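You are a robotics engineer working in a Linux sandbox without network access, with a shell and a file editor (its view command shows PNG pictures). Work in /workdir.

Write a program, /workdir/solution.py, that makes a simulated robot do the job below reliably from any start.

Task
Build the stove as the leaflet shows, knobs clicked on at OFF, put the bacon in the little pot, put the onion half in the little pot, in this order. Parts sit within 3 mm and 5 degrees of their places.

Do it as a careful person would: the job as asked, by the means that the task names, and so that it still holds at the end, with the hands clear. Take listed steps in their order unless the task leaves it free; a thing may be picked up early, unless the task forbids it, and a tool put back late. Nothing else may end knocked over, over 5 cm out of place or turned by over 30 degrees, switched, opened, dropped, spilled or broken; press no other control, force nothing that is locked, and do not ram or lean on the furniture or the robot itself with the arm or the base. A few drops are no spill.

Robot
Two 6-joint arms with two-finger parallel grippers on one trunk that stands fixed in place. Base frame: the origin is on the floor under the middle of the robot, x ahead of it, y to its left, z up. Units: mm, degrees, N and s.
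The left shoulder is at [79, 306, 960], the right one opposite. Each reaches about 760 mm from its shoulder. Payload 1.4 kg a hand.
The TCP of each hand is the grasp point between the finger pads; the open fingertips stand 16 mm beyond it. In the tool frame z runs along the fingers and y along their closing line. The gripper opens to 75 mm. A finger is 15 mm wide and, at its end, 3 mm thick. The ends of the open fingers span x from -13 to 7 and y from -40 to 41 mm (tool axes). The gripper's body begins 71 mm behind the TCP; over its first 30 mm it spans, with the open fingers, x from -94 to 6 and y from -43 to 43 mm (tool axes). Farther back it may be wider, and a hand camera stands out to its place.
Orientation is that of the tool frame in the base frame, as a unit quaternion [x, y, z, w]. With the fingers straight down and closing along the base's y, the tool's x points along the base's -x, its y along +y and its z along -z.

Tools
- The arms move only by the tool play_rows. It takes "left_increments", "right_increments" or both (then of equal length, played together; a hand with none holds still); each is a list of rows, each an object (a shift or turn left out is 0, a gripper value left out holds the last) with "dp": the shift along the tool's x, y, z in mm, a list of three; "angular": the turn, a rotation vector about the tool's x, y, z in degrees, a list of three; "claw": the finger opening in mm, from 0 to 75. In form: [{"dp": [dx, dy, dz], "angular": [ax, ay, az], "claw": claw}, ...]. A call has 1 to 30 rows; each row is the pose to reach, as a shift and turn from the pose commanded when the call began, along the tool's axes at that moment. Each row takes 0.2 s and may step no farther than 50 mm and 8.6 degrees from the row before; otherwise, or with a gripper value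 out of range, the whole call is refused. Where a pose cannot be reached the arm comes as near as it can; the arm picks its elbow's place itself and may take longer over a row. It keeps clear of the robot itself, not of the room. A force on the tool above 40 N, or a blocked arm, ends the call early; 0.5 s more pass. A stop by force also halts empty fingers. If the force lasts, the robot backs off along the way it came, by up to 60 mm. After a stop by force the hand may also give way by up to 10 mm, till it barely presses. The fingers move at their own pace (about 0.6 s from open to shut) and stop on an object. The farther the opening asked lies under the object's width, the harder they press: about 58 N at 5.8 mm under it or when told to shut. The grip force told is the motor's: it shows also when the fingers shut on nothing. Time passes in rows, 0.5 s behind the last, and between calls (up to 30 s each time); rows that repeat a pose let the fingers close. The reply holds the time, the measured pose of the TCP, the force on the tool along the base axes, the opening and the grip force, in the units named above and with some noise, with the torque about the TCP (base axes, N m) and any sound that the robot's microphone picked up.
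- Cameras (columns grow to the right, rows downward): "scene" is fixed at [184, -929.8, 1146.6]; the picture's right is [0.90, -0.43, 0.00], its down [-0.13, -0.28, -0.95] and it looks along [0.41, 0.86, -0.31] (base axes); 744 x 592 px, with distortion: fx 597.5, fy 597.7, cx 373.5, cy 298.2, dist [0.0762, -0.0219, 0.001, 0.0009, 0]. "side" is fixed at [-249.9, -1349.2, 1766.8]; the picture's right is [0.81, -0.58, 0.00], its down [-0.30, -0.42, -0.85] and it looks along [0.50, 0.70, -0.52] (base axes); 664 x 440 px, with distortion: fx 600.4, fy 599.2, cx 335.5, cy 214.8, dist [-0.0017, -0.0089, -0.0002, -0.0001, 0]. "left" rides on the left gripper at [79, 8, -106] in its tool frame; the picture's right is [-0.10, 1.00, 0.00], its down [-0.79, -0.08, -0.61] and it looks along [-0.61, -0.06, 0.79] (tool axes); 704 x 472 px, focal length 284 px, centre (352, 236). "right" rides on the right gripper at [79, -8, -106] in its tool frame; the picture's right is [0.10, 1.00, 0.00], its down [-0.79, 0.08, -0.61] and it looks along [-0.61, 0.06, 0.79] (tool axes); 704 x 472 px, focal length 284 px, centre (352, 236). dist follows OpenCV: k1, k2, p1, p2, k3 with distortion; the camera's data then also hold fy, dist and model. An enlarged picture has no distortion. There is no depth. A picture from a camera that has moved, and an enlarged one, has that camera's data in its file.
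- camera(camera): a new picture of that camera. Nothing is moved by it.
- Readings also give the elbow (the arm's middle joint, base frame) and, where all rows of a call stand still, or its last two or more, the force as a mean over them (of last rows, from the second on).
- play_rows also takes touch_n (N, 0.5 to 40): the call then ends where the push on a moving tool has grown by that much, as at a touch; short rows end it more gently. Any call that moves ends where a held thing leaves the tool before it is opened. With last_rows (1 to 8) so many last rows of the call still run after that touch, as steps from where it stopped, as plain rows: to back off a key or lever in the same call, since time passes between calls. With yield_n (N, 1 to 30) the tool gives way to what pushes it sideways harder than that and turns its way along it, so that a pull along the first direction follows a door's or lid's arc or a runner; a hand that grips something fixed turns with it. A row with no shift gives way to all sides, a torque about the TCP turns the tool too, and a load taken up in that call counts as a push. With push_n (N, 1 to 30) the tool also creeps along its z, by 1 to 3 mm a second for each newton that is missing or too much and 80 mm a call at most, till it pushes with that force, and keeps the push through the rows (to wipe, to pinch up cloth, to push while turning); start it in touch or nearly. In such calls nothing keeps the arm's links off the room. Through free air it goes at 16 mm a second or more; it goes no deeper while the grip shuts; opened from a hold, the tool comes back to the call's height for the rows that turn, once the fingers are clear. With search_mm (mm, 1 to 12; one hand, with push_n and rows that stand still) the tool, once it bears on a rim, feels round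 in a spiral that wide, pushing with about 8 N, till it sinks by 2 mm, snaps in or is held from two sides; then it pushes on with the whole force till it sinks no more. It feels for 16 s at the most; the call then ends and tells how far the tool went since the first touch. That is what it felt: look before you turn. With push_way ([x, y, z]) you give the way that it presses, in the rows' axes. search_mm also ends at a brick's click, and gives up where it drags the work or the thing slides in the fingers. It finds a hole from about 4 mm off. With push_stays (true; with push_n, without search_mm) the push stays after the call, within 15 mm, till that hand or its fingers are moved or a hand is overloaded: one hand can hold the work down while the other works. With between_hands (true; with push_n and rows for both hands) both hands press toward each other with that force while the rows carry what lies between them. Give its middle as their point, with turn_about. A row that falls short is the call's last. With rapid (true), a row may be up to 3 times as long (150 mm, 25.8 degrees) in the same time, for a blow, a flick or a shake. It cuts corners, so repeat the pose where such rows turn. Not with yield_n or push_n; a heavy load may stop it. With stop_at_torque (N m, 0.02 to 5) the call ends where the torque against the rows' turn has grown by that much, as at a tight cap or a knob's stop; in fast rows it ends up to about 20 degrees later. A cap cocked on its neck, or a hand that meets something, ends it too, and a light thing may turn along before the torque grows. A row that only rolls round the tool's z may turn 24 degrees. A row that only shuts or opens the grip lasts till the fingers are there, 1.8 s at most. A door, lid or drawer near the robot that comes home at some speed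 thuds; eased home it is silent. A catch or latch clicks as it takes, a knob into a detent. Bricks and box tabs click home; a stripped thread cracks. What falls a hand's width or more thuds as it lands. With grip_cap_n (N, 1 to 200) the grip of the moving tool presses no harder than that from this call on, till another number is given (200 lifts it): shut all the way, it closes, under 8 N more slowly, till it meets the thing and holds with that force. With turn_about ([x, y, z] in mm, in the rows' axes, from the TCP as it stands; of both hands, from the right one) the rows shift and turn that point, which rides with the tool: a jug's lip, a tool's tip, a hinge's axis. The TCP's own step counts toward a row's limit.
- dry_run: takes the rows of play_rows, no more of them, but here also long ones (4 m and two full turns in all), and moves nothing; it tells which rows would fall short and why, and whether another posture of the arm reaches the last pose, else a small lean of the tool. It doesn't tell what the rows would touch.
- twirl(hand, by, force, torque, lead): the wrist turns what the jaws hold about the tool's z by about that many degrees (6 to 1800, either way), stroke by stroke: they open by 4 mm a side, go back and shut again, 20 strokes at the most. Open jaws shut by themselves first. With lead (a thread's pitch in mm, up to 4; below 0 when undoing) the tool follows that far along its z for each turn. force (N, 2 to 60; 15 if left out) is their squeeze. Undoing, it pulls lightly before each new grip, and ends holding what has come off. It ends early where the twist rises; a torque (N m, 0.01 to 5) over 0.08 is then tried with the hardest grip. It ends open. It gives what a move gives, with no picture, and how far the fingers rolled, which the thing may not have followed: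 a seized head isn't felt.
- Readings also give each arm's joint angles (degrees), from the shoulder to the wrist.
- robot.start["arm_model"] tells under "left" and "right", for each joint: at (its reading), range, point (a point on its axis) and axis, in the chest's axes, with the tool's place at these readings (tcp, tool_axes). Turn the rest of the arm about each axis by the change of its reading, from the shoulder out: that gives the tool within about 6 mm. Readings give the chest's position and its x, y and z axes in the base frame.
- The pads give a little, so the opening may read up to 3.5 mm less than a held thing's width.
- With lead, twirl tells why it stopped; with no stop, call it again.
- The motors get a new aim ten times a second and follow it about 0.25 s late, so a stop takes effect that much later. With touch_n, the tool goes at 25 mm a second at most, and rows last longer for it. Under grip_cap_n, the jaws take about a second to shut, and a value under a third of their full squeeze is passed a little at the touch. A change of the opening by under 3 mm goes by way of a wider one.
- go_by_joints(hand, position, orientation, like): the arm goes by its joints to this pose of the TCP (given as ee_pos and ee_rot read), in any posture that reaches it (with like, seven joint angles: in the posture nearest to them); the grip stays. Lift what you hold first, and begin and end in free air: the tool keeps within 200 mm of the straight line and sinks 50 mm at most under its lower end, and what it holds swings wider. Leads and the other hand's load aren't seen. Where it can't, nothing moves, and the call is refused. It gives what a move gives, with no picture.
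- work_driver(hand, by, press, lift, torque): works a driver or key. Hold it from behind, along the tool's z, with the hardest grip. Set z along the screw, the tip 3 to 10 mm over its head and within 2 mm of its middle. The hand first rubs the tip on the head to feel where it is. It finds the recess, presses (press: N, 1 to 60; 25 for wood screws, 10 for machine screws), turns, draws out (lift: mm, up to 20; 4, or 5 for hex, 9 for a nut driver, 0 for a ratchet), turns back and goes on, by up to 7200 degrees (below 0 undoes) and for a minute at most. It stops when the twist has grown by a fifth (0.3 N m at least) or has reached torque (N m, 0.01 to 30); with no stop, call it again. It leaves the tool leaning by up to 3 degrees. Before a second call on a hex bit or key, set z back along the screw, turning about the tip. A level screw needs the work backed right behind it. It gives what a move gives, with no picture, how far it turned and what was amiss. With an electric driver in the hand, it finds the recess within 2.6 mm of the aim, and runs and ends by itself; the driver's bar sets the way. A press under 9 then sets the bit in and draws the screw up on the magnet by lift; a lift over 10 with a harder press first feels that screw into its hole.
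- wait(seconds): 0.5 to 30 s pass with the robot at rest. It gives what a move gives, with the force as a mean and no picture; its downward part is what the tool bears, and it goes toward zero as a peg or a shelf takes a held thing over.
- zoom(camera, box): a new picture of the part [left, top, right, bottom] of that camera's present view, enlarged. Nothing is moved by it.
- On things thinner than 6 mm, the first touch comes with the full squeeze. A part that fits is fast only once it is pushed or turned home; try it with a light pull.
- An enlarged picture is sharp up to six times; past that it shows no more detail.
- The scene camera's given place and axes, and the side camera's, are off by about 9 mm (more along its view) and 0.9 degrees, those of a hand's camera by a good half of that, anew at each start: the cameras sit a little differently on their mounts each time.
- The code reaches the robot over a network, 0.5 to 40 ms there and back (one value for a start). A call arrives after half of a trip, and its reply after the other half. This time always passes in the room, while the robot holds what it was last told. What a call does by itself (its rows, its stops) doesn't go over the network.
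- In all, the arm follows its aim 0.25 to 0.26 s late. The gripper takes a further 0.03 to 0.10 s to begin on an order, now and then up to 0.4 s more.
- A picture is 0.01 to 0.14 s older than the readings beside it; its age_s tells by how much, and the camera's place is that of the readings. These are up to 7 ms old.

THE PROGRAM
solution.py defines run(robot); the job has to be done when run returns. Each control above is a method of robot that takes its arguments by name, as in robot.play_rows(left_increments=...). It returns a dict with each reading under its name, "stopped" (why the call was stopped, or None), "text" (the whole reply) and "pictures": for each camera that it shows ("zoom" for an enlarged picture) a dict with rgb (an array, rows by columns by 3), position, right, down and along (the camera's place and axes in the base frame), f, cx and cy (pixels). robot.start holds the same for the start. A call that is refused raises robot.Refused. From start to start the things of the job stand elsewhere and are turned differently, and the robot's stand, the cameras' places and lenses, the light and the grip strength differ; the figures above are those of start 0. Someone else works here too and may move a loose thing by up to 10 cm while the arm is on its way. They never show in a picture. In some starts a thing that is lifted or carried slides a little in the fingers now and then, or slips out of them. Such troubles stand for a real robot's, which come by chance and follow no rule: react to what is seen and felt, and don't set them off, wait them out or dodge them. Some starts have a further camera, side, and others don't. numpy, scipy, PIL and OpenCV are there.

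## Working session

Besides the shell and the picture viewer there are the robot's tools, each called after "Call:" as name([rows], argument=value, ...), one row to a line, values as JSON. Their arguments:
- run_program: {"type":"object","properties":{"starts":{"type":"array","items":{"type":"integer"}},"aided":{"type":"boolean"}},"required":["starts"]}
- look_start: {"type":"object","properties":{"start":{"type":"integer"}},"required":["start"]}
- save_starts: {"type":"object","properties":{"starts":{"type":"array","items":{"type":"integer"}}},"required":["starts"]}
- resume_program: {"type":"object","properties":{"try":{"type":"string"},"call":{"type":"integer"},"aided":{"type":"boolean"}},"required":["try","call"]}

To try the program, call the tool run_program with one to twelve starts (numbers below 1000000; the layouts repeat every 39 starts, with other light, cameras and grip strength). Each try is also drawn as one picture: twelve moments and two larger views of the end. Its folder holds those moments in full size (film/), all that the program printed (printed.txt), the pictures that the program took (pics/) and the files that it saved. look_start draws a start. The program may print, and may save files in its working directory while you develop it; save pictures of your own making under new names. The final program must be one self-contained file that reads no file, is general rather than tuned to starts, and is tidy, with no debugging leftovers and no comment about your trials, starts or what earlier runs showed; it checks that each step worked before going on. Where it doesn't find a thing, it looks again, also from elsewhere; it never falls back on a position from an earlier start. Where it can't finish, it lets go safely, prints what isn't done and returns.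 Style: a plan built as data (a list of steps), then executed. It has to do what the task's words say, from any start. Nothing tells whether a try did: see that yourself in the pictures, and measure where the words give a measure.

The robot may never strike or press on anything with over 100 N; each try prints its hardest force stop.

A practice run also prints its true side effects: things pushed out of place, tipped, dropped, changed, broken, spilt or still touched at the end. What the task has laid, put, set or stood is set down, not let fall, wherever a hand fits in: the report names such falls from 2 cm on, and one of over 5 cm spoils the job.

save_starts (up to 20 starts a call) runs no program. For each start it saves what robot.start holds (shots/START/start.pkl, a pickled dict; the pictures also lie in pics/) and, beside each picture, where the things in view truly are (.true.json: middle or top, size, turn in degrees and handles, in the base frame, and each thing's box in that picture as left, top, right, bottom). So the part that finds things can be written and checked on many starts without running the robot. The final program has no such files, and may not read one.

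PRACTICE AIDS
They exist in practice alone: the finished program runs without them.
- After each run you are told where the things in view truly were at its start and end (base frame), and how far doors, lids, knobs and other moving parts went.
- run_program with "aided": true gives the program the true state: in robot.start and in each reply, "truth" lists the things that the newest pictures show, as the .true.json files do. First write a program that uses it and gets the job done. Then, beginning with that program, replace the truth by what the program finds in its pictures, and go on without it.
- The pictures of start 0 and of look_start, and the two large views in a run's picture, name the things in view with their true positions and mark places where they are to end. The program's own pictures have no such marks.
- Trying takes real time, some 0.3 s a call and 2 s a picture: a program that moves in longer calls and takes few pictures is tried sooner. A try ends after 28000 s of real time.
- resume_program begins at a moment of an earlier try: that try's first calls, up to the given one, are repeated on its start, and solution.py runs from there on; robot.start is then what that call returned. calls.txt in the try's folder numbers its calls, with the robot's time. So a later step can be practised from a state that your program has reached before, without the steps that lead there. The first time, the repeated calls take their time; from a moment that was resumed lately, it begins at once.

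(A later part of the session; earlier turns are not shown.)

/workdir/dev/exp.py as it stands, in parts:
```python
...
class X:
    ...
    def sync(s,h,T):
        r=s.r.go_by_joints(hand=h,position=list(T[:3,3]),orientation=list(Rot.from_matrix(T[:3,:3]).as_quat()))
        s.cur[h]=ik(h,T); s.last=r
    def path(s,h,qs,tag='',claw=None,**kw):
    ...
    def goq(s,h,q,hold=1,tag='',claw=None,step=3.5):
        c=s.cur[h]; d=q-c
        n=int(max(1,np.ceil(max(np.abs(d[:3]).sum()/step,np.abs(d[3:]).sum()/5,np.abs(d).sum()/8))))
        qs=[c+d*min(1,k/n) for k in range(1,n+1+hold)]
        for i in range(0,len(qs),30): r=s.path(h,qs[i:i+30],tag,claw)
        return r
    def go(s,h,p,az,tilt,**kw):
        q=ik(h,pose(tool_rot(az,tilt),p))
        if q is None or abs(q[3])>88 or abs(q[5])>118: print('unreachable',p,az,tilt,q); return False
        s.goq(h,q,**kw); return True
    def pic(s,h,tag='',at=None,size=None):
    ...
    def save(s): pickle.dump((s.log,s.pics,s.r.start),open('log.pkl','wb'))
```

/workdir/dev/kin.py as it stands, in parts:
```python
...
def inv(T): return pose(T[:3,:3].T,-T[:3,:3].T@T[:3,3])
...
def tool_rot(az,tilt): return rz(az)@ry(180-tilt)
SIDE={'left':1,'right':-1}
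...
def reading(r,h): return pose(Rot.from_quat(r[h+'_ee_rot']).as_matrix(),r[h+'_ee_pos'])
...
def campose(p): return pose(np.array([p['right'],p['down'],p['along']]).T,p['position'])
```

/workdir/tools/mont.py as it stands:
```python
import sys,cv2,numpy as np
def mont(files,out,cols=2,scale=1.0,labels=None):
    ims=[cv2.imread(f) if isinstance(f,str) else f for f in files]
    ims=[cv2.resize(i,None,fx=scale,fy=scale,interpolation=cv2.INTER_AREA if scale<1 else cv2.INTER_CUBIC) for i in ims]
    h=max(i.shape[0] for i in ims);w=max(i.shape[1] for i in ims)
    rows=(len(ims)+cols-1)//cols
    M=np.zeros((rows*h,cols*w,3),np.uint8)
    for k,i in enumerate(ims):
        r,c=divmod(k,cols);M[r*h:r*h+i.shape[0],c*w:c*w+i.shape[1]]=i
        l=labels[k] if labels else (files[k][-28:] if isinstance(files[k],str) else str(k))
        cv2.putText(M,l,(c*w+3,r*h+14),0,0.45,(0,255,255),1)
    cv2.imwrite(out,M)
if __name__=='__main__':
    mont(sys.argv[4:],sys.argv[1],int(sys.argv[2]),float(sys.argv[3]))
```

View /workdir/view/b.png

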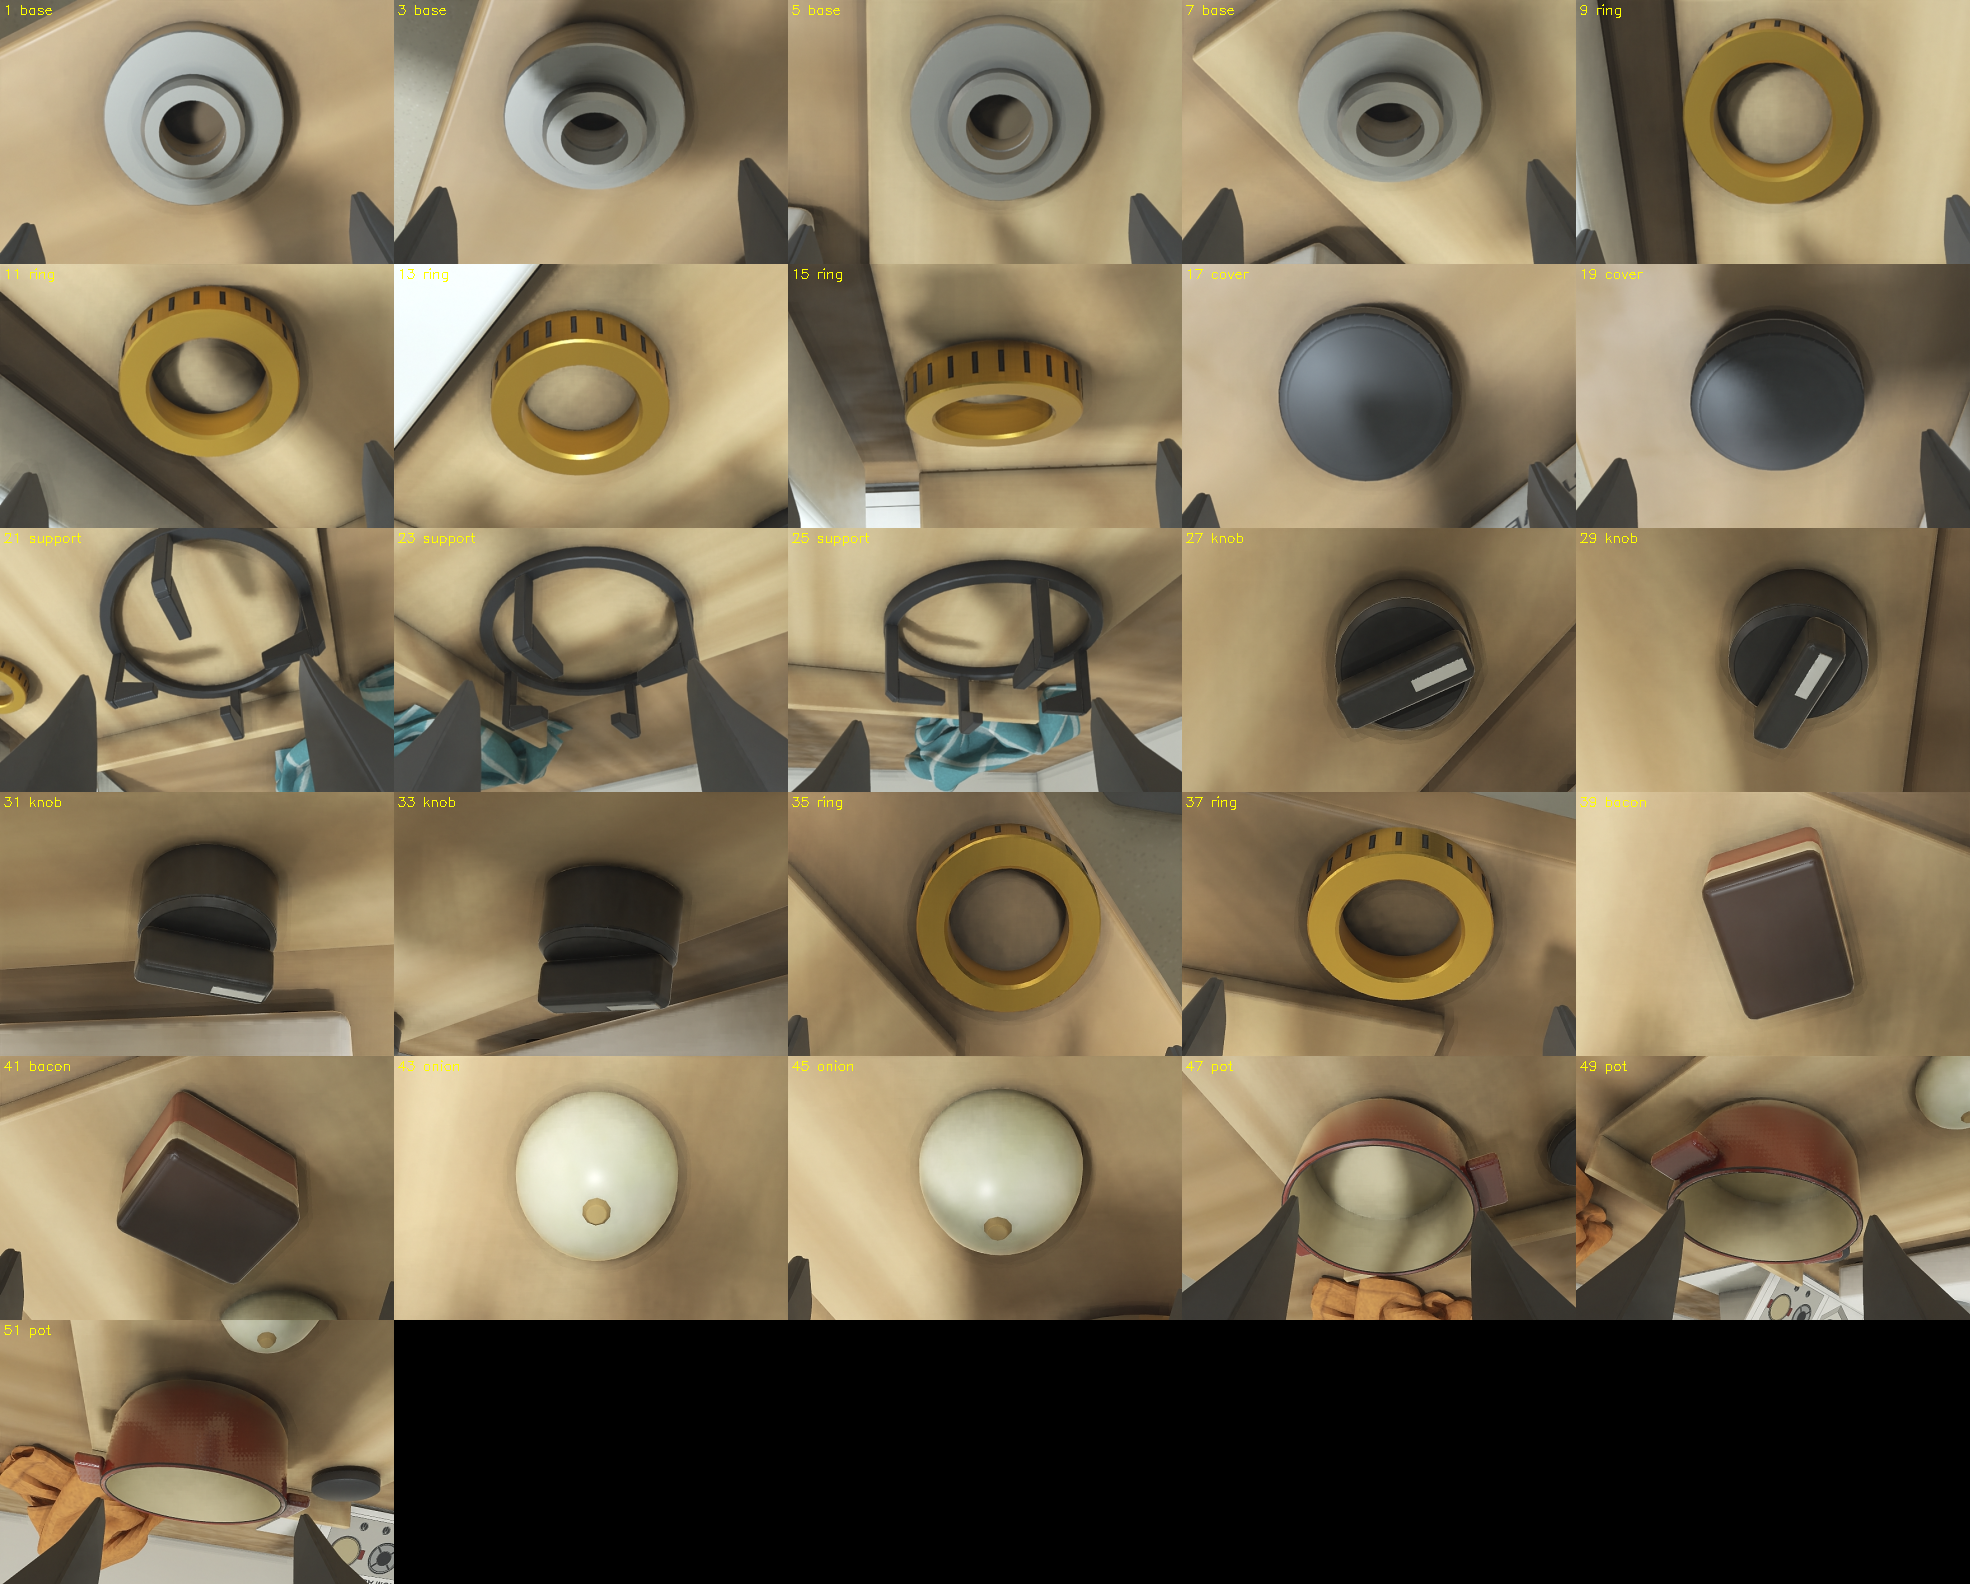

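```bash
cd /workdir; mkdir -p src; cat > src/10_geometry.py <<'E'
# ---------------------------------------------------------------- geometry

UP = np.array([0.0, 0.0, 1.0])


def turn(vector):
    """Rotation matrix of a rotation vector given in degrees."""
    return cv2.Rodrigues(np.radians(np.asarray(vector, float)))[0]


def rot_x(angle):
    c, s = math.cos(math.radians(angle)), math.sin(math.radians(angle))
    return np.array([[1, 0, 0], [0, c, -s], [0, s, c]])


def rot_y(angle):
    c, s = math.cos(math.radians(angle)), math.sin(math.radians(angle))
    return np.array([[c, 0, s], [0, 1, 0], [-s, 0, c]])


def rot_z(angle):
    c, s = math.cos(math.radians(angle)), math.sin(math.radians(angle))
    return np.array([[c, -s, 0], [s, c, 0], [0, 0, 1]])


def turn_of(rotation):
    """Rotation vector, in degrees, of a rotation matrix."""
    return np.degrees(Rotation.from_matrix(rotation).as_rotvec())


def pose(rotation=None, position=None):
    result = np.eye(4)
    if rotation is not None:
        result[:3, :3] = rotation
    if position is not None:
        result[:3, 3] = position
    return result


def shift(x=0.0, y=0.0, z=0.0):
    return pose(None, (x, y, z))


def inverse(frame):
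    return pose(frame[:3, :3].T, -frame[:3, :3].T @ frame[:3, 3])


def carry(frame, points):
    return np.asarray(points, float) @ frame[:3, :3].T + frame[:3, 3]


def nudged(frame, step):
    """The frame shifted by step[:3] and turned about its own origin by step[3:], in the outer axes."""
    return pose(turn(step[3:]) @ frame[:3, :3], frame[:3, 3] + step[:3])


def difference(frame, start):
    """The step that nudged() needs to take start to frame."""
    return np.r_[frame[:3, 3] - start[:3, 3], turn_of(frame[:3, :3] @ start[:3, :3].T)]


def unit(vectors):
    return vectors / np.maximum(np.linalg.norm(vectors, axis=-1, keepdims=True), 1e-9)


def length(vector):
    return float(np.linalg.norm(vector))


def wrap(angle, period=360.0):
    return (angle + period / 2) % period - period / 2


def heading(vector):
    return math.degrees(math.atan2(vector[1], vector[0]))


def yaw_of(frame):
    return heading(frame[:3, 0])


def lean_of(frame):
    return math.degrees(math.acos(min(1.0, max(-1.0, frame[2, 2]))))


E
cat > src/20_shapes_core.py <<'E'
# ---------------------------------------------------------------- shapes

class Shape:
    """A rigid thing in its own frame: the edges that a camera sees, and the solids that hide them.

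    An edge sample is a row of: point, tangent, the normals of its two faces, the radius by which it
    is rounded, its weight as an outline and its weight as a crease.
    """

    def __init__(self, spacing):
        self.spacing = spacing
        self.edges = np.zeros((0, 15))
        self.cones = []
        self.solids = []

    def add_edges(self, *columns):
        count = len(columns[0])
        parts = [np.broadcast_to(c, (count, 3)) for c in columns[:4]]
        parts += [np.full((count, 1), float(c)) for c in columns[4:]]
        self.edges = np.vstack([self.edges, np.hstack(parts)])

    def line(self, a, b, normal, other, radius=0.0, crease=1.0, spacing=None):
        a, b = np.asarray(a, float), np.asarray(b, float)
        count = max(1, round(length(b - a) / (spacing or self.spacing)))
        points = a + (np.arange(count)[:, None] + 0.5) / count * (b - a)
        self.add_edges(points, unit(b - a), normal, other, radius, 1.0, crease)

    def lathe(self, profile, at=(0, 0, 0), spacing=None):
        """A solid of revolution. Its profile is a closed loop of (radius, height, crease weight) that runs
        outward along the underside, up the outside and inward over the top."""
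        at, spacing = np.asarray(at, float), spacing or self.spacing
        loop = np.array(profile, float)
        along = np.roll(loop[:, :2], -1, 0) - loop[:, :2]
        normals = unit(along[:, ::-1] * [1, -1])
        for i, (radius, height, crease) in enumerate(loop):
            if radius > 0 and crease >= 0:
                count = 4 * max(3, round(radius * math.pi / 2 / spacing))
                angle = (np.arange(count) + 0.5) * 2 * math.pi / count
                out = np.c_[np.cos(angle), np.sin(angle), np.zeros(count)]
                faces = [n[0] * out + n[1] * UP for n in (normals[i - 1], normals[i])]
                self.add_edges(at + radius * out + height * UP, np.cross(UP, out), *faces, 0.0, 1.0, crease)
            if normals[i, 0] > 0.3 and length(along[i]) > 0.6 * spacing:
                self.cones.append((at, loop[i, :2], along[i], normals[i], round(length(along[i]) / spacing)))
        low, size = loop[:, 1].min(), np.array([loop[:, 0].max(), np.ptp(loop[:, 1])])
        mask = np.zeros((int(size[1] * 4) + 5, int(size[0] * 4) + 3), np.uint8)
        cv2.fillPoly(mask, [np.round((loop[:, :2] - [0, low - 0.5]) * 4).astype(np.int32)], 1)
        inside = cv2.distanceTransform(mask, cv2.DIST_L2, 3) > 2.2

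        def hides(points, eye):
            rays = unit(eye - points)
            middle, reach = at + (low + size[1] / 2) * UP, math.hypot(size[0], size[1] / 2)
            nearest = ((middle - points) * rays).sum(1)
            half = reach ** 2 - ((middle - points) ** 2).sum(1) + nearest ** 2
            hit = np.flatnonzero((half > 0) & (nearest + reach > 0))
            half = np.sqrt(half[hit])
            first, last = np.maximum(nearest[hit] - half, 0.8), np.maximum(nearest[hit] + half, 0.8)
            steps = first[:, None] + (last - first)[:, None] * np.linspace(0, 1, 48) ** 1.3
            probe = points[hit, None] + rays[hit, None] * steps[..., None] - at
            col = np.minimum(np.hypot(probe[..., 0], probe[..., 1]) * 4 + 0.5, mask.shape[1] - 1)
            row = np.clip((probe[..., 2] - low + 0.5) * 4 + 0.5, 0, mask.shape[0] - 1)
            hidden = np.zeros(len(points), bool)
            hidden[hit] = inside[row.astype(int), col.astype(int)].any(1)
            return hidden

        self.solids.append(hides)
        return self

    def prism(self, outline, low, high, frame=np.eye(4), radius=0.0, crease=1.0, foot=True):
        """A convex outline (counter-clockwise, in the frame's x and y) drawn out from low to high."""
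        outline = np.array(outline, float)
        sides = unit((np.roll(outline, -1, 0) - outline)[:, ::-1] * [1, -1])
        before = np.roll(sides, 1, 0)
        core = outline - radius * (sides + before) / (1 + (sides * before).sum(1, keepdims=True))
        rotation = frame[:3, :3]
        normals, axis = np.c_[sides, np.zeros(len(sides))] @ rotation.T, rotation[:, 2]
        bottom, top = (carry(frame, np.c_[core, np.full(len(core), z)]) for z in (low + radius, high - radius))
        for i in range(len(core)):
            self.line(bottom[i], top[i], normals[i - 1], normals[i], radius, crease)
            self.line(top[i - 1], top[i], normals[i - 1], axis, radius, crease)
            if foot:
                self.line(bottom[i - 1], bottom[i], normals[i - 1], -axis, radius, crease)
        planes = np.vstack([normals, axis, -axis])
        offsets = (planes * np.vstack([top, top[0], bottom[0]])).sum(1) + 0.6 * radius - 0.3
        self.solids.append(convex_solid(planes, offsets))
        return self

    def box(self, x, y, z, **more):
        return self.prism([(x[0], y[0]), (x[1], y[0]), (x[1], y[1]), (x[0], y[1])], *z, **more)

    def hides(self, points, eye):
        hidden = np.zeros(len(points), bool)
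        for solid in self.solids:
            hidden |= solid(points, eye)
        return hidden

    def contour(self, eye):
        """Points, tangents and weights of the edges in sight from the eye, and for outlines the way out."""
        e = self.edges
        sight = unit(eye - e[:, :3])
        first, second = (e[:, 6:9] * sight).sum(1) > 0, (e[:, 9:12] * sight).sum(1) > 0
        between = unit(e[:, 6:9] + e[:, 9:12])
        across = unit(np.cross(e[:, 3:6], sight))
        across *= np.sign((across * between).sum(1, keepdims=True))
        outline = (first != second)[:, None]
        weights = np.where(first != second, e[:, 13], e[:, 14] * (first & second))
        rows = [np.c_[e[:, :3] + e[:, 12:13] * np.where(outline, across, between), e[:, 3:6], across * outline, weights]]
        for at, start, along, normal, count in self.cones:
            x, y, z = eye - at
            cosine = (start[0] - normal[1] * (z - start[1]) / normal[0]) / max(math.hypot(x, y), 1e-6)
            if abs(cosine) < 1:
                steps = start + (np.arange(count)[:, None] + 0.5) / count * along
                for side in (-1, 1):
                    angle = math.atan2(y, x) + side * math.acos(cosine)
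                    basis = np.array([[math.cos(angle), math.sin(angle), 0], UP])
                    rest = np.r_[unit(along) @ basis, normal @ basis, 1.0]
                    rows.append(np.c_[at + steps @ basis, np.tile(rest, (count, 1))])
        rows = np.vstack(rows)
        rows = rows[rows[:, 9] > 0]
        return rows[~self.hides(rows[:, :3], eye)]


def convex_solid(planes, offsets):
    """The test whether the solid planes @ p <= offsets lies between points and an eye."""
    def hides(points, eye):
        room = offsets - points @ planes.T
        rate = (eye - points) @ planes.T
        meet = room / np.where(np.abs(rate) < 1e-9, 1e-9, rate)
        enters = np.where(rate < 0, meet, 0.0).max(1).clip(0)
        leaves = np.where(rate >= 0, meet, 1.0).min(1).clip(None, 1)
        return enters < leaves
    return hides


E
cat > src/30_vision_core.py <<'E'
# ---------------------------------------------------------------- fitting shapes to pictures

class View:
    """A picture with its camera. frame is the camera's pose: x right, y down, z along the view."""

    def __init__(self, picture, frame=None, blind=None):
        self.rgb = np.ascontiguousarray(picture["rgb"])
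        self.f, self.centre = picture["f"], np.array([picture["cx"], picture["cy"]])
        if picture.get("dist") is not None:
            lens = np.array([[self.f, 0, picture["cx"]], [0, picture.get("fy", self.f), picture["cy"]], [0, 0, 1]])
            ideal = np.array([[self.f, 0, picture["cx"]], [0, self.f, picture["cy"]], [0, 0, 1]])
            self.rgb = cv2.undistort(self.rgb, lens, np.asarray(picture["dist"], float), None, ideal)
        self.frame = camera_frame(picture) if frame is None else frame
        self.size = np.array(self.rgb.shape[1::-1])
        self.blind = np.zeros(self.rgb.shape[:2], np.uint8) if blind is None else blind
        self.tones = np.log(self.rgb.astype(np.float32) + 14) @ TONE_AXES
        self.blurred = {}

    def pixels(self, points):
        """Pixels of points that are given in the camera's own axes."""
        return points[..., :2] / np.maximum(points[..., 2:], 1.0) * self.f + self.centre - HALF_PIXEL

    def project(self, points):
        return self.pixels(carry(inverse(self.frame), points))

    def rays(self, pixels):
        flat = (np.asarray(pixels, float) - self.centre + HALF_PIXEL) / self.f
        return np.concatenate([flat, np.ones_like(flat[..., :1])], -1) @ self.frame[:3, :3].T

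    def on_level(self, pixels, height):
        rays = self.rays(pixels)
        return self.frame[:3, 3] + rays * (height - self.frame[2, 3]) / np.minimum(rays[..., 2:], -1e-3)

    def shows(self, pixels, margin=2):
        inside = ((pixels >= margin) & (pixels <= self.size - 1 - margin)).all(-1)
        whole = np.clip(np.round(pixels), 0, self.size - 1).astype(int)
        return inside & (self.blind[whole[..., 1], whole[..., 0]] == 0)

    def smooth(self, sigma):
        sigma = round(2 * sigma) / 2
        if sigma not in self.blurred:
            self.blurred[sigma] = cv2.GaussianBlur(self.tones, (0, 0), max(sigma, 0.5))
        return self.blurred[sigma]

    def contour(self, bodies, others=()):
        """The visible edges of bodies, a list of (shape, pose), in the base frame."""
        eye, rows = self.frame[:3, 3], []
        for i, (shape, frame) in enumerate(bodies):
            part = shape.contour(carry(inverse(frame), eye))
            part[:, :9] = (part[:, :9].reshape(-1, 3) @ frame[:3, :3].T).reshape(-1, 9)
            part[:, :3] += frame[:3, 3]
            local = carry(inverse(self.frame), part[:, :3])
            part = part[(local[:, 2] > 20) & self.shows(self.pixels(local))]
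            for other, place in [*bodies[:i], *bodies[i + 1:], *others]:
                back = inverse(place)
                part = part[~other.hides(carry(back, part[:, :3]), carry(back, eye))]
            rows.append(part)
        return np.vstack(rows)

    def edge_geometry(self, rows):
        """For contour rows: pixels, unit normals there, and pixels along the normal for each mm of shift."""
        local = carry(inverse(self.frame), rows[:, :3])
        sheet = np.cross(local, rows[:, 3:6] @ self.frame[:3, :3])
        sheet /= np.maximum(np.linalg.norm(sheet[:, :2], axis=1, keepdims=True), 1e-9)
        rate = (sheet * self.f / local[:, 2:]) @ self.frame[:3, :3].T
        flip = np.where((rate * rows[:, 6:9]).sum(1, keepdims=True) < 0, -1.0, 1.0)
        return self.pixels(local), sheet[:, :2] * flip, rate * flip

    def edge_strength(self, pixels, normals, step, count):
        """How much the picture changes across the normals, at count steps to either side."""
        line = pixels[:, None] + normals[:, None] * step * np.arange(-count - 1, count + 2)[:, None]
        aside = normals[:, None, ::-1] * [1, -1] * step * 1.5
        image = self.smooth(0.7 * step)
        samples = [cv2.remap(image, (line + k * aside).astype(np.float32), None, cv2.INTER_LINEAR,
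                             borderMode=cv2.BORDER_REPLICATE) for k in (-1, 0, 1)]
        mean = sum(samples) / 3
        across = np.linalg.norm(mean[:, 2:] - mean[:, :-2], axis=2)
        along = np.linalg.norm(samples[2] - samples[0], axis=2)[:, 1:-1] / 1.5
        return np.maximum(across - along, 0) * self.shows(line[:, 1:-1], 1)

    def edge_peaks(self, pixels, normals, step, count):
        """Offsets (px) of the edges near each sample, and how far each is to be believed (0 to 1)."""
        g = self.edge_strength(pixels, normals, step, count + 2)
        left, mid, right = g[:, 1:-3], g[:, 2:-2], g[:, 3:-1]
        peak = (mid > left) & (mid >= right) & (left > 0) & (right > 0)
        fine = np.clip(0.5 * (left - right) / np.minimum(left - 2 * mid + right, -1e-6), -0.5, 0.5)
        sharp = np.maximum(mid - 0.6 * np.minimum(g[:, :-4], g[:, 4:]), 0)
        belief = peak * sharp ** 2 / (sharp ** 2 + FAINT_EDGE ** 2) * (0.6 + 0.4 * np.minimum(sharp / 0.4, 1))
        return (np.arange(-count, count + 1) + fine) * step, belief


TONE_AXES = np.array([[0.58, 1.2, 0.7], [0.58, 0.0, -1.4], [0.58, -1.2, 0.7]], np.float32)
FAINT_EDGE = 0.045
HALF_PIXEL = 0.5


def camera_frame(picture):
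    axes = np.array([picture["right"], picture["down"], picture["along"]]).T
    return pose(Rotation.from_matrix(axes).as_matrix(), picture["position"])


def spread(mm, degrees):
    """Covariance of a step from its standard deviations (numbers, or one for each axis)."""
    return np.diag(np.r_[np.broadcast_to(mm, 3), np.broadcast_to(degrees, 3)] ** 2.0)


Fit = namedtuple("Fit", "frame score count covariance")


def refine(views, bodies, frame, prior, others=(), reach=3.0, start=None):
    """Move a group of bodies, given as (shape, pose in the group), from frame onto the edges in the views.

    prior is the covariance of the step from frame; reach (mm) is how far off the edges may lie.
    """
    current = frame if start is None else start
    stiffness = np.linalg.inv(prior)
    widths = [reach * 0.5 ** k for k in range(8) if reach * 0.5 ** k > 0.3] + [0.25]
    for width in widths:
        placed = [(shape, current @ inner) for shape, inner in bodies]
        found = []
        for view in views:
            rows = view.contour(placed, others)
            if len(rows) < 8:
                continue
            pixels, normals, rate = view.edge_geometry(rows)
            scale = np.median(np.linalg.norm(rate, axis=1))
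            sigma = max(width * scale, 0.7)
            step = max(1.0, min(sigma / 2, 0.5 * scale))
            offsets, belief = view.edge_peaks(pixels, normals, step, int(3 * sigma / step) + 2)
            jacobian = np.c_[rate, np.radians(np.cross(rows[:, :3] - current[:3, 3], rate))]
            found.append((jacobian / sigma, offsets / sigma, belief, rows[:, 9]))
        if not found:
            return Fit(frame, 0.0, 0, prior)
        gone, step = difference(current, frame), np.zeros(6)
        for _ in range(6):
            normal, pull, matched = stiffness.copy(), -stiffness @ gone, 0.0
            for jacobian, offsets, belief, weights in found:
                near = belief * np.exp(-0.5 * (offsets - (jacobian @ step)[:, None]) ** 2)
                total = near.sum(1)
                trust = weights * total / (total + 0.25) * SAMPLE_WORTH
                normal += (jacobian.T * trust) @ jacobian
                pull += jacobian.T @ (trust * (near * offsets).sum(1) / (total + 1e-9))
                matched += weights @ near.max(1)
            step = np.linalg.solve(normal, pull)
        current = nudged(current, step)
    count = sum(weights.sum() for *_, weights in found)
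    return Fit(current, matched / count, count, np.linalg.inv(normal))


SAMPLE_WORTH = 0.5


def slide(view, bodies, frames, reach, others=(), grain=1.0, keep=3):
    """Try each of the frames at all shifts across the view within reach (mm); give the best as (score, frame)."""
    middle = carry(inverse(view.frame), frames[0][:3, 3])
    scale = view.f / max(middle[2], 40.0)
    cell = max(1.0, grain * scale)
    size = np.round(view.size / cell).astype(int)
    small = cv2.GaussianBlur(cv2.resize(view.tones, tuple(size), interpolation=cv2.INTER_AREA), (0, 0), 0.6)
    gx, gy = (cv2.Sobel(small, cv2.CV_32F, *d, scale=0.25) for d in ((1, 0), (0, 1)))
    xx, yy, xy = (gx * gx).sum(2), (gy * gy).sum(2), (gx * gy).sum(2)
    seen = cv2.resize((view.blind == 0).astype(np.float32), tuple(size), interpolation=cv2.INTER_AREA) > 0.99
    field = np.dstack([xx - yy, 2 * xy]) * (seen / (xx + yy + 0.15 ** 2))[..., None]
    far = int(reach * scale / cell) + 1
    field = cv2.copyMakeBorder(field.astype(np.float32), far, far, far, far, cv2.BORDER_CONSTANT)
    windows = np.lib.stride_tricks.sliding_window_view(field, (2 * far + 1, 2 * far + 1), (0, 1))
    grid = np.mgrid[-far:far + 1, -far:far + 1]
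    penalty = 0.06 * (grid ** 2).sum(0) / far ** 2
    results = []
    for frame in frames:
        rows = view.contour([(shape, frame @ inner) for shape, inner in bodies], others)
        if len(rows) < 8:
            continue
        pixels, normals, _ = view.edge_geometry(rows)
        col, row = np.clip((pixels + 0.5) * size / view.size, 0, size - 1).astype(int).T
        wanted = np.c_[normals[:, 0] ** 2 - normals[:, 1] ** 2, 2 * normals[:, 0] * normals[:, 1]] * rows[:, 9:]
        scores = np.tensordot(wanted.astype(np.float32), windows[row, col], 2) / (rows[:, 9].sum() + 10) - penalty
        tops = np.argwhere(scores >= cv2.dilate(scores, np.ones((5, 5))))
        for top in sorted(tops, key=lambda t: -scores[tuple(t)])[:keep]:
            local = carry(inverse(view.frame), frame[:3, 3])
            moved = local + np.r_[(top[::-1] - far) * cell * local[2] / view.f, 0]
            results.append((scores[tuple(top)], pose(frame[:3, :3], carry(view.frame, moved))))
    return sorted(results, key=lambda result: -result[0])[:keep]


E
cat > src/00_head.py <<'E'
"""Build the table stove as its leaflet shows, then put the bacon and the onion half in the little pot."""

import math
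from collections import namedtuple

import cv2
import numpy as np
from scipy.spatial import ConvexHull
from scipy.spatial.transform import Rotation


E
cat > dev/load.py <<'E'
import glob,sys,pickle,time
sys.path[:0]=['/workdir/tools','/workdir/dev']
for _f in sorted(glob.glob('/workdir/src/*.py')):
    exec(compile(open(_f).read(),_f,'exec'))
np.set_printoptions(precision=2,suppress=True,linewidth=200)
from mont import mont
def draw(view,bodies,others=(),img=None,col=(0,255,0),k=1,r=1):
    im=cv2.resize(view.rgb[...,::-1],None,fx=k,fy=k,interpolation=cv2.INTER_CUBIC) if img is None else img
    rows=view.contour(bodies,others)
    for p in view.project(rows[:,:3]): cv2.circle(im,tuple(np.round(((p+.5)*k-.5)*16).astype(int)),int(16*r),col,-1,cv2.LINE_AA,4)
    return im
def crop(view,im,frame,rad,k=1,out=460):
    c=carry(inverse(view.frame),frame[:3,3]); p=view.pixels(c)*k; s=rad*view.f/c[2]*k
    M=np.array([[out/2/s,0,out/2-p[0]*out/2/s],[0,out/2/s,out/2-p[1]*out/2/s]])
    return cv2.warpAffine(im,M,(out,out),flags=cv2.INTER_AREA if s>out/2 else cv2.INTER_CUBIC)
E
cat > dev/shapes0.py <<'E'
# parametrised shapes for calibration
I4=np.eye(4)
PAR=dict(
 stove=dict(hx=165,hy=105,H=45,rho=4,bx=80,by=27,dr=55,dh=3,dr2=53.5,dh2=4.5,tr=9.5,th=18.5,tr2=7.5,th2=21,sx=45,sy=-65,cr=9,ch=3,sr=3,sh=16,sr2=2,sh2=17),
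 base=dict(r=28.5,h=11,cr=16,ch=16.5,cr2=14.2,H=18,ir=10.1),
 ring=dict(r=25.2,h=11.3,r2=24.5,H=12,ir2=17.5,ir=16.4,ih=11),
 cover=dict(r=28,z0=4,z1=11,r2=26,z2=12.5),
 knob=dict(r=16,h=14,r2=14.5,h2=15.5,bl=15.5,bw=4.5,H=27,p0=2,p1=14,pw=1.8),
 support=dict(r=62.5,ir=56.5,h=7,p0=56.5,p1=62.5,pw=2.5,H=50,a0=28,az0=45,az1=37),
 pot=dict(r=61,H=56,ir=57.5,rb=57,zb=4,hx=78,hy=18,hz0=41,hz1=49),
 bacon=dict(x=19,y=15,H=27,rho=2.5),
 onion=dict(r=22,z=6,H=27,nr=3.5))
FIX=dict(stove=['hx','rho'],base=['r'],ring=['r'],cover=['r','z2'],knob=['r'],support=['r'],pot=['r'],bacon=['x','rho'],onion=['r'])
def make(name,p):
    globals().update({'_'+k:v for k,v in p.items()})
    if name=='stove':
        s=Shape(5).box((-_hx,_hx),(-_hy,_hy),(-_H,0),radius=_rho,crease=0,foot=False)
        for k in(-1,1):
            s.lathe([(0,0,-1),(_dr,0,.5),(_dr,_dh,.3),(_dr2,_dh2,0),(0,_dh2,-1)],(k*_bx,_by,0),3)
            s.lathe([(0,_dh2,-1),(_tr,_dh2,0),(_tr,_th,.5),(_tr2,_th2,1),(0,_th2,-1)],(k*_bx,_by,0),1.5)
            s.lathe([(0,0,-1),(_cr,0,1),(_cr,_ch,1),(_sr,_ch,-1),(_sr,_sh,0),(_sr2,_sh2,0),(0,_sh2,-1)],(k*_sx,_sy,0),1.5)
        return s
    if name=='base': return Shape(2).lathe([(_ir,0,-1),(_r,0,.5),(_r,_h,1),(_cr,_h,.7),(_cr,_ch,1),(_cr2,_H,1),(_ir,_H,1)])
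    if name=='ring': return Shape(2).lathe([(_ir,0,.5),(_r,0,.5),(_r,_h,.5),(_r2,_H,.5),(_ir2,_H,1),(_ir,_ih,1)])
    if name=='cover': return Shape(2).lathe([(0,0,-1),(15,0,-1),(15,_z0,-1),(_r,_z0,1),(_r,_z1,.5),(_r2,_z2,.3),(0,14,-1)])
    if name=='knob':
        s=Shape(1.5).lathe([(0,0,-1),(_r,0,1),(_r,_h,.5),(_r2,_h2,.5),(0,_h2,-1)]).box((-_bw,_bw),(-_bl,_bl),(_h2-2,_H),radius=1.2,crease=.2,foot=False)
        c=[(-_pw,_p0,_H),(_pw,_p0,_H),(_pw,_p1,_H),(-_pw,_p1,_H)]
        for i in range(4): s.line(c[i-1],c[i],UP,UP,crease=2,spacing=1)
        return s
    if name=='support':
        s=Shape(3).lathe([(_ir,0,0),(_r,0,0),(_r,_h,.2),(_ir,_h,.2)])
        for a in (45,135,225,315):
            F=pose(rot_z(a)@rot_x(90))
            s.prism([(_p0,_h),(_p1,_h),(_p1,_H),(_p0,_H)],-_pw,_pw,F,.5,0)
            s.prism([(_a0,_az0),(_p0+1,_az1),(_p0+1,_H),(_a0,_H)],-_pw,_pw,F,.5,0)
        return s
    if name=='pot':
        s=Shape(4).lathe([(0,0,-1),(_rb-4,0,0),(_rb,_zb,0),(_r-1,_H-3,-1),(_r,_H-2.5,0),(_r,_H-.5,0),(_r-1,_H,0),(_ir,_H-1,1.5),(_rb-3,4,-1),(0,4,-1)])
        for k in(0,180): s.box((56,_hx),(-_hy,_hy),(_hz0,_hz1),frame=pose(rot_z(k)),radius=2,crease=0)
        return s
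    if name=='bacon': return Shape(1.5).box((-_x,_x),(-_y,_y),(0,_H),radius=_rho,crease=0)
    if name=='onion':
        return Shape(2).lathe([(0,0,-1),(_r-1,0,1)]+[(_r*math.cos(a),_z+(_H-_z)*math.sin(a),0) for a in np.radians(range(0,90,12))]+[(_nr,_H,1),(0,_H,-1)])
E
cat > dev/t_fit.py <<'E'
exec(open('/workdir/dev/load.py').read()); exec(open('/workdir/dev/shapes0.py').read())
log,pics,start=pickle.load(open('runs/005_start9/log.pkl','rb'))
S=make('stove',PAR['stove']); T0=pose(rot_z(-90),(485,125,790))
ims=[]
for i,p in enumerate(pics):
    if p['tag']!='stove': continue
    v=View(p); t=time.time()
    c=slide(v,[(S,I4)],[T0],25,grain=2)
    f=max((refine([v],[(S,I4)],T0,spread(15,4),reach=5,start=x[1]) for x in c),key=lambda f:f.score)
    print(i,round(f.score,2),difference(f.frame,T0),round(time.time()-t,2))
    ims.append(draw(v,[(S,f.frame)],img=draw(v,[(S,T0)],col=(0,0,255),r=.6),r=.8))
mont(ims,'view/a.png',3,.9)
E
python3 dev/t_fit.py
```

```text
0 0.34 [-1.79 -4.18 -0.6   0.22 -1.68 -1.11] 0.16
1 0.41 [ 0.69  1.59 -1.72 -0.04 -1.86 -1.14] 0.15
4 0.48 [ 0.2  -6.57  0.85  0.55 -1.9  -0.08] 0.13
7 0.32 [-0.55  3.32 -1.4  -0.74 -1.53 -1.57] 0.15
10 0.38 [  0.32 -11.49   0.3    1.74  -2.55   0.35] 0.15
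13 0.25 [ 0.62  0.66  1.92  0.01 -0.98 -2.  ] 0.15
16 0.43 [ 0.46  1.92 -3.14  0.42 -1.88 -0.27] 0.12
19 0.47 [ 1.52 -7.39 -1.82 -0.12 -2.72 -0.03] 0.11
22 0.32 [-0.05  6.87  1.07 -0.15 -0.48 -0.71] 0.15
```

View /workdir/view/a.png

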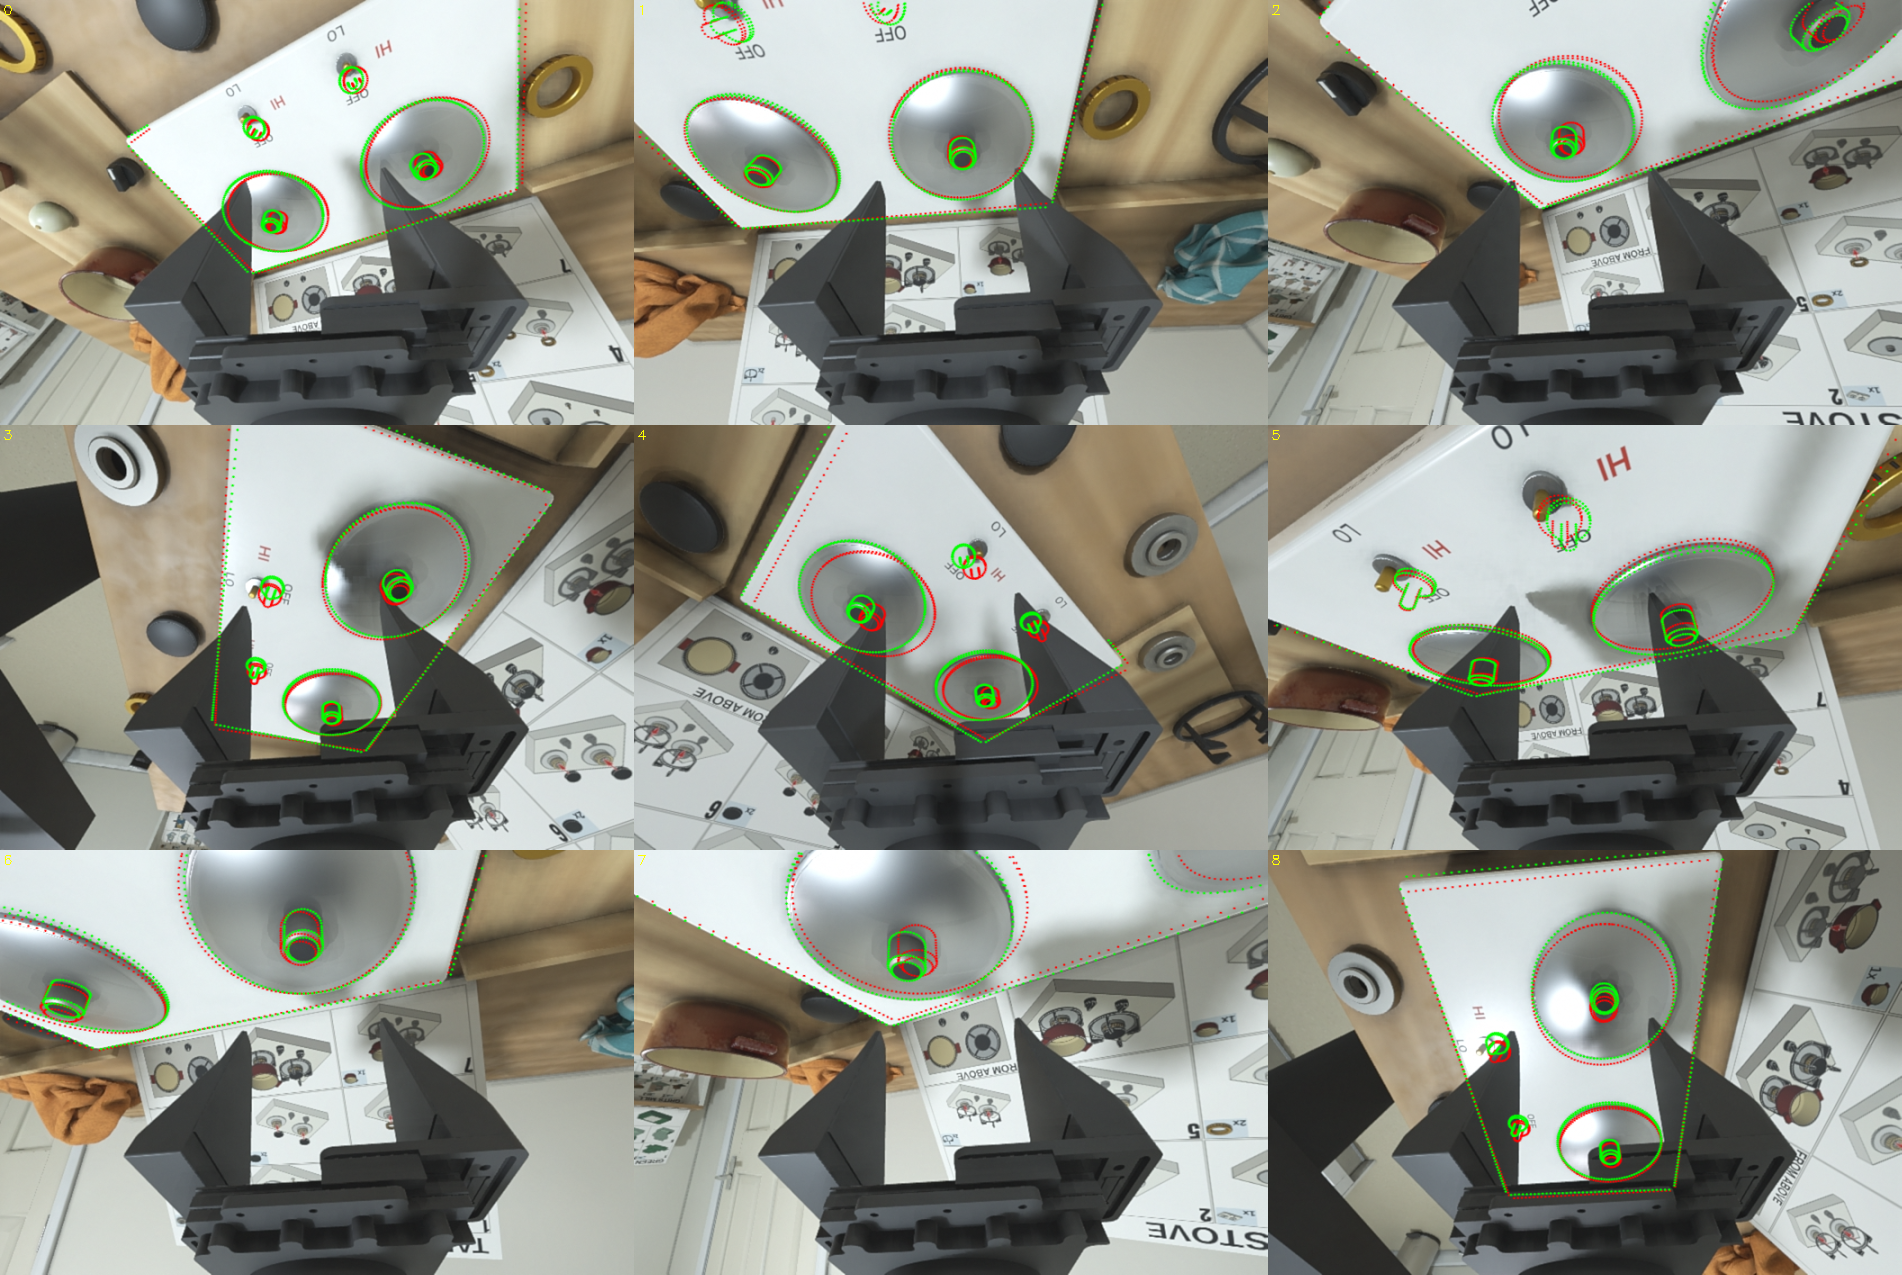

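```bash
cd /workdir; cat > solution.py <<'E'
import sys; sys.path.insert(0,'/workdir/dev')
from exp import *
def run(robot):
    x=X(robot)
    x.sync('left',pose(tool_rot(0,10),[380,400,950])); x.sync('right',pose(tool_rot(0,10),[380,-300,950]))
    for h,p,az in (('left',(440,190,900),0),('right',(400,70,900),40)):
        x.go(h,p,az,5)
        for c in (75,50,25,0):
            x.goq(h,x.cur[h],claw=c,hold=4); x.pic(h,f'claw{c}')
            r=robot.zoom(camera=h,box=[240,160,464,310]); x.pics.append(dict(r['pictures']['zoom'],h=h,tag=f'zclaw{c}',read={k:v for k,v in x.last.items() if k not in('pictures','text')}))
        x.goq(h,x.cur[h],claw=75,hold=4)
        x.go(h,(330,400*SIDE[h],950),0,0)
    sc=robot.start['pictures']['scene']; Tc=campose(sc)
    for az,c in ((-25,75),(-25,0),(65,75),(65,0),(-115,75)):
        x.go('right',(330,-330,900),az,0); x.goq('right',x.cur['right'],claw=c,hold=4)
        c3=inv(Tc)@np.r_[np.array(x.last['right_ee_pos'])+[0,0,80],1]; u=sc['cx']+sc['f']*c3[0]/c3[2]; v=sc['cy']+sc['f']*c3[1]/c3[2]; w=sc['f']*150/c3[2]
        r=robot.zoom(camera='scene',box=[int(max(0,u-w)),int(max(0,v-w*.8)),int(min(744,u+w)),int(v+w*.8)]); x.pics.append(dict(r['pictures']['zoom'],h='scene',tag=f'side{az}_{c}',read={k:v for k,v in x.last.items() if k not in('pictures','text')}))
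    x.save()
E
```

```text
(no output)
```

Call:
run_program(starts=[14])

```text
start 14: the program ran to its end; ended at 57 s after 47 calls; force stops 0; side effects: none; picture: runs/007_start14/film.png
truly, at the start (base frame, mm): table stove middle [535.0, 125.0, 775.0], turned -90.0 degrees; alloy ring base middle [366.0, 278.0, 749.0], turned -99.0 degrees; brass flame ring middle [589.0, 332.0, 755.0], turned -6.0 degrees; black flame cover middle [470.0, -98.0, 756.0], turned -90.0 degrees; pan support middle [412.0, 498.0, 774.0], turned -45.0 degrees; alloy ring base middle [360.0, 185.0, 749.0], turned 157.0 degrees; brass flame ring middle [377.0, -161.0, 755.0], turned -4.0 degrees; black flame cover middle [362.0, 53.0, 747.0], turned -12.0 degrees; pan support middle [583.0, 543.0, 774.0], turned 85.0 degrees; little pot middle [568.0, -238.0, 777.0], turned -90.0 degrees; stove knob middle [295.0, -82.0, 753.0], turned -161.0 degrees; stove knob middle [443.0, -178.0, 762.0], turned -90.0 degrees; bacon middle [377.0, -225.0, 762.0], turned -161.0 degrees; little pot top [568.0, -238.0, 753.0], turned 90.0 degrees; onion half middle [448.0, -265.0, 763.0], turned -90.0 degrees; stove grate board middle [500.0, 440.0, 759.0], turned -90.0 degrees
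truly, at the end (base frame, mm): table stove middle [535.0, 125.0, 775.0], turned -90.0 degrees; alloy ring base middle [366.0, 278.0, 749.0], turned -99.0 degrees; brass flame ring middle [589.0, 332.0, 755.0], turned -6.0 degrees; black flame cover middle [470.0, -98.0, 756.0], turned -90.0 degrees; pan support middle [412.0, 498.0, 774.0], turned -45.0 degrees; alloy ring base middle [360.0, 185.0, 749.0], turned 157.0 degrees; brass flame ring middle [377.0, -161.0, 755.0], turned -4.0 degrees; black flame cover middle [362.0, 53.0, 747.0], turned -12.0 degrees; pan support middle [583.0, 543.0, 774.0], turned 85.0 degrees; little pot middle [568.0, -238.0, 777.0], turned -90.0 degrees; stove knob middle [295.0, -82.0, 753.0], turned -161.0 degrees; stove knob middle [443.0, -178.0, 762.0], turned -90.0 degrees; bacon middle [377.0, -225.0, 762.0], turned -161.0 degrees; little pot top [568.0, -238.0, 753.0], turned 90.0 degrees; onion half middle [448.0, -265.0, 763.0], turned -90.0 degrees; stove grate board middle [500.0, 440.0, 759.0], turned -90.0 degrees
unreachable (400, 70, 900) 40 5 None
```

```bash
cd /workdir; cat > dev/t2.py <<'E'
exec(open('/workdir/dev/load.py').read())
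import kin
log,pics,start=pickle.load(open(sorted(glob.glob('runs/*_start14/log.pkl'))[-1],'rb'))
ims=[]
for p in pics:
    if p['h']=='scene':
        v=View(p); im=v.rgb[...,::-1].copy(); im=(255*(im/255.)**.6).astype(np.uint8); T=kin.reading(p['read'],'right')
        az=int(p['tag'][4:].split('_')[0])
        for a in range(-120,101,20):
            for seg in ([(a,20),(a,-180)],[(-120,a-80),(100,a-80)]):
                q=v.project(carry(T,[(u,0,w) if az==-25 else (0,u,w) for u,w in seg])).astype(int); cv2.line(im,tuple(q[0]),tuple(q[1]),(0,255,255) if seg[0][0]==0==seg[1][0] or seg[0][1]==0 else (0,150,0),1)
        ims.append(im)
ims+=[(255*(p['rgb'][...,::-1]/255.)**.6).astype(np.uint8) for p in pics if p['h']=='left' and p['tag'] in('claw75','zclaw75','claw0','zclaw25')]
mont(ims,'view/a.png',3,.88)
E
python3 dev/t2.py
```

```text
(no output)
```

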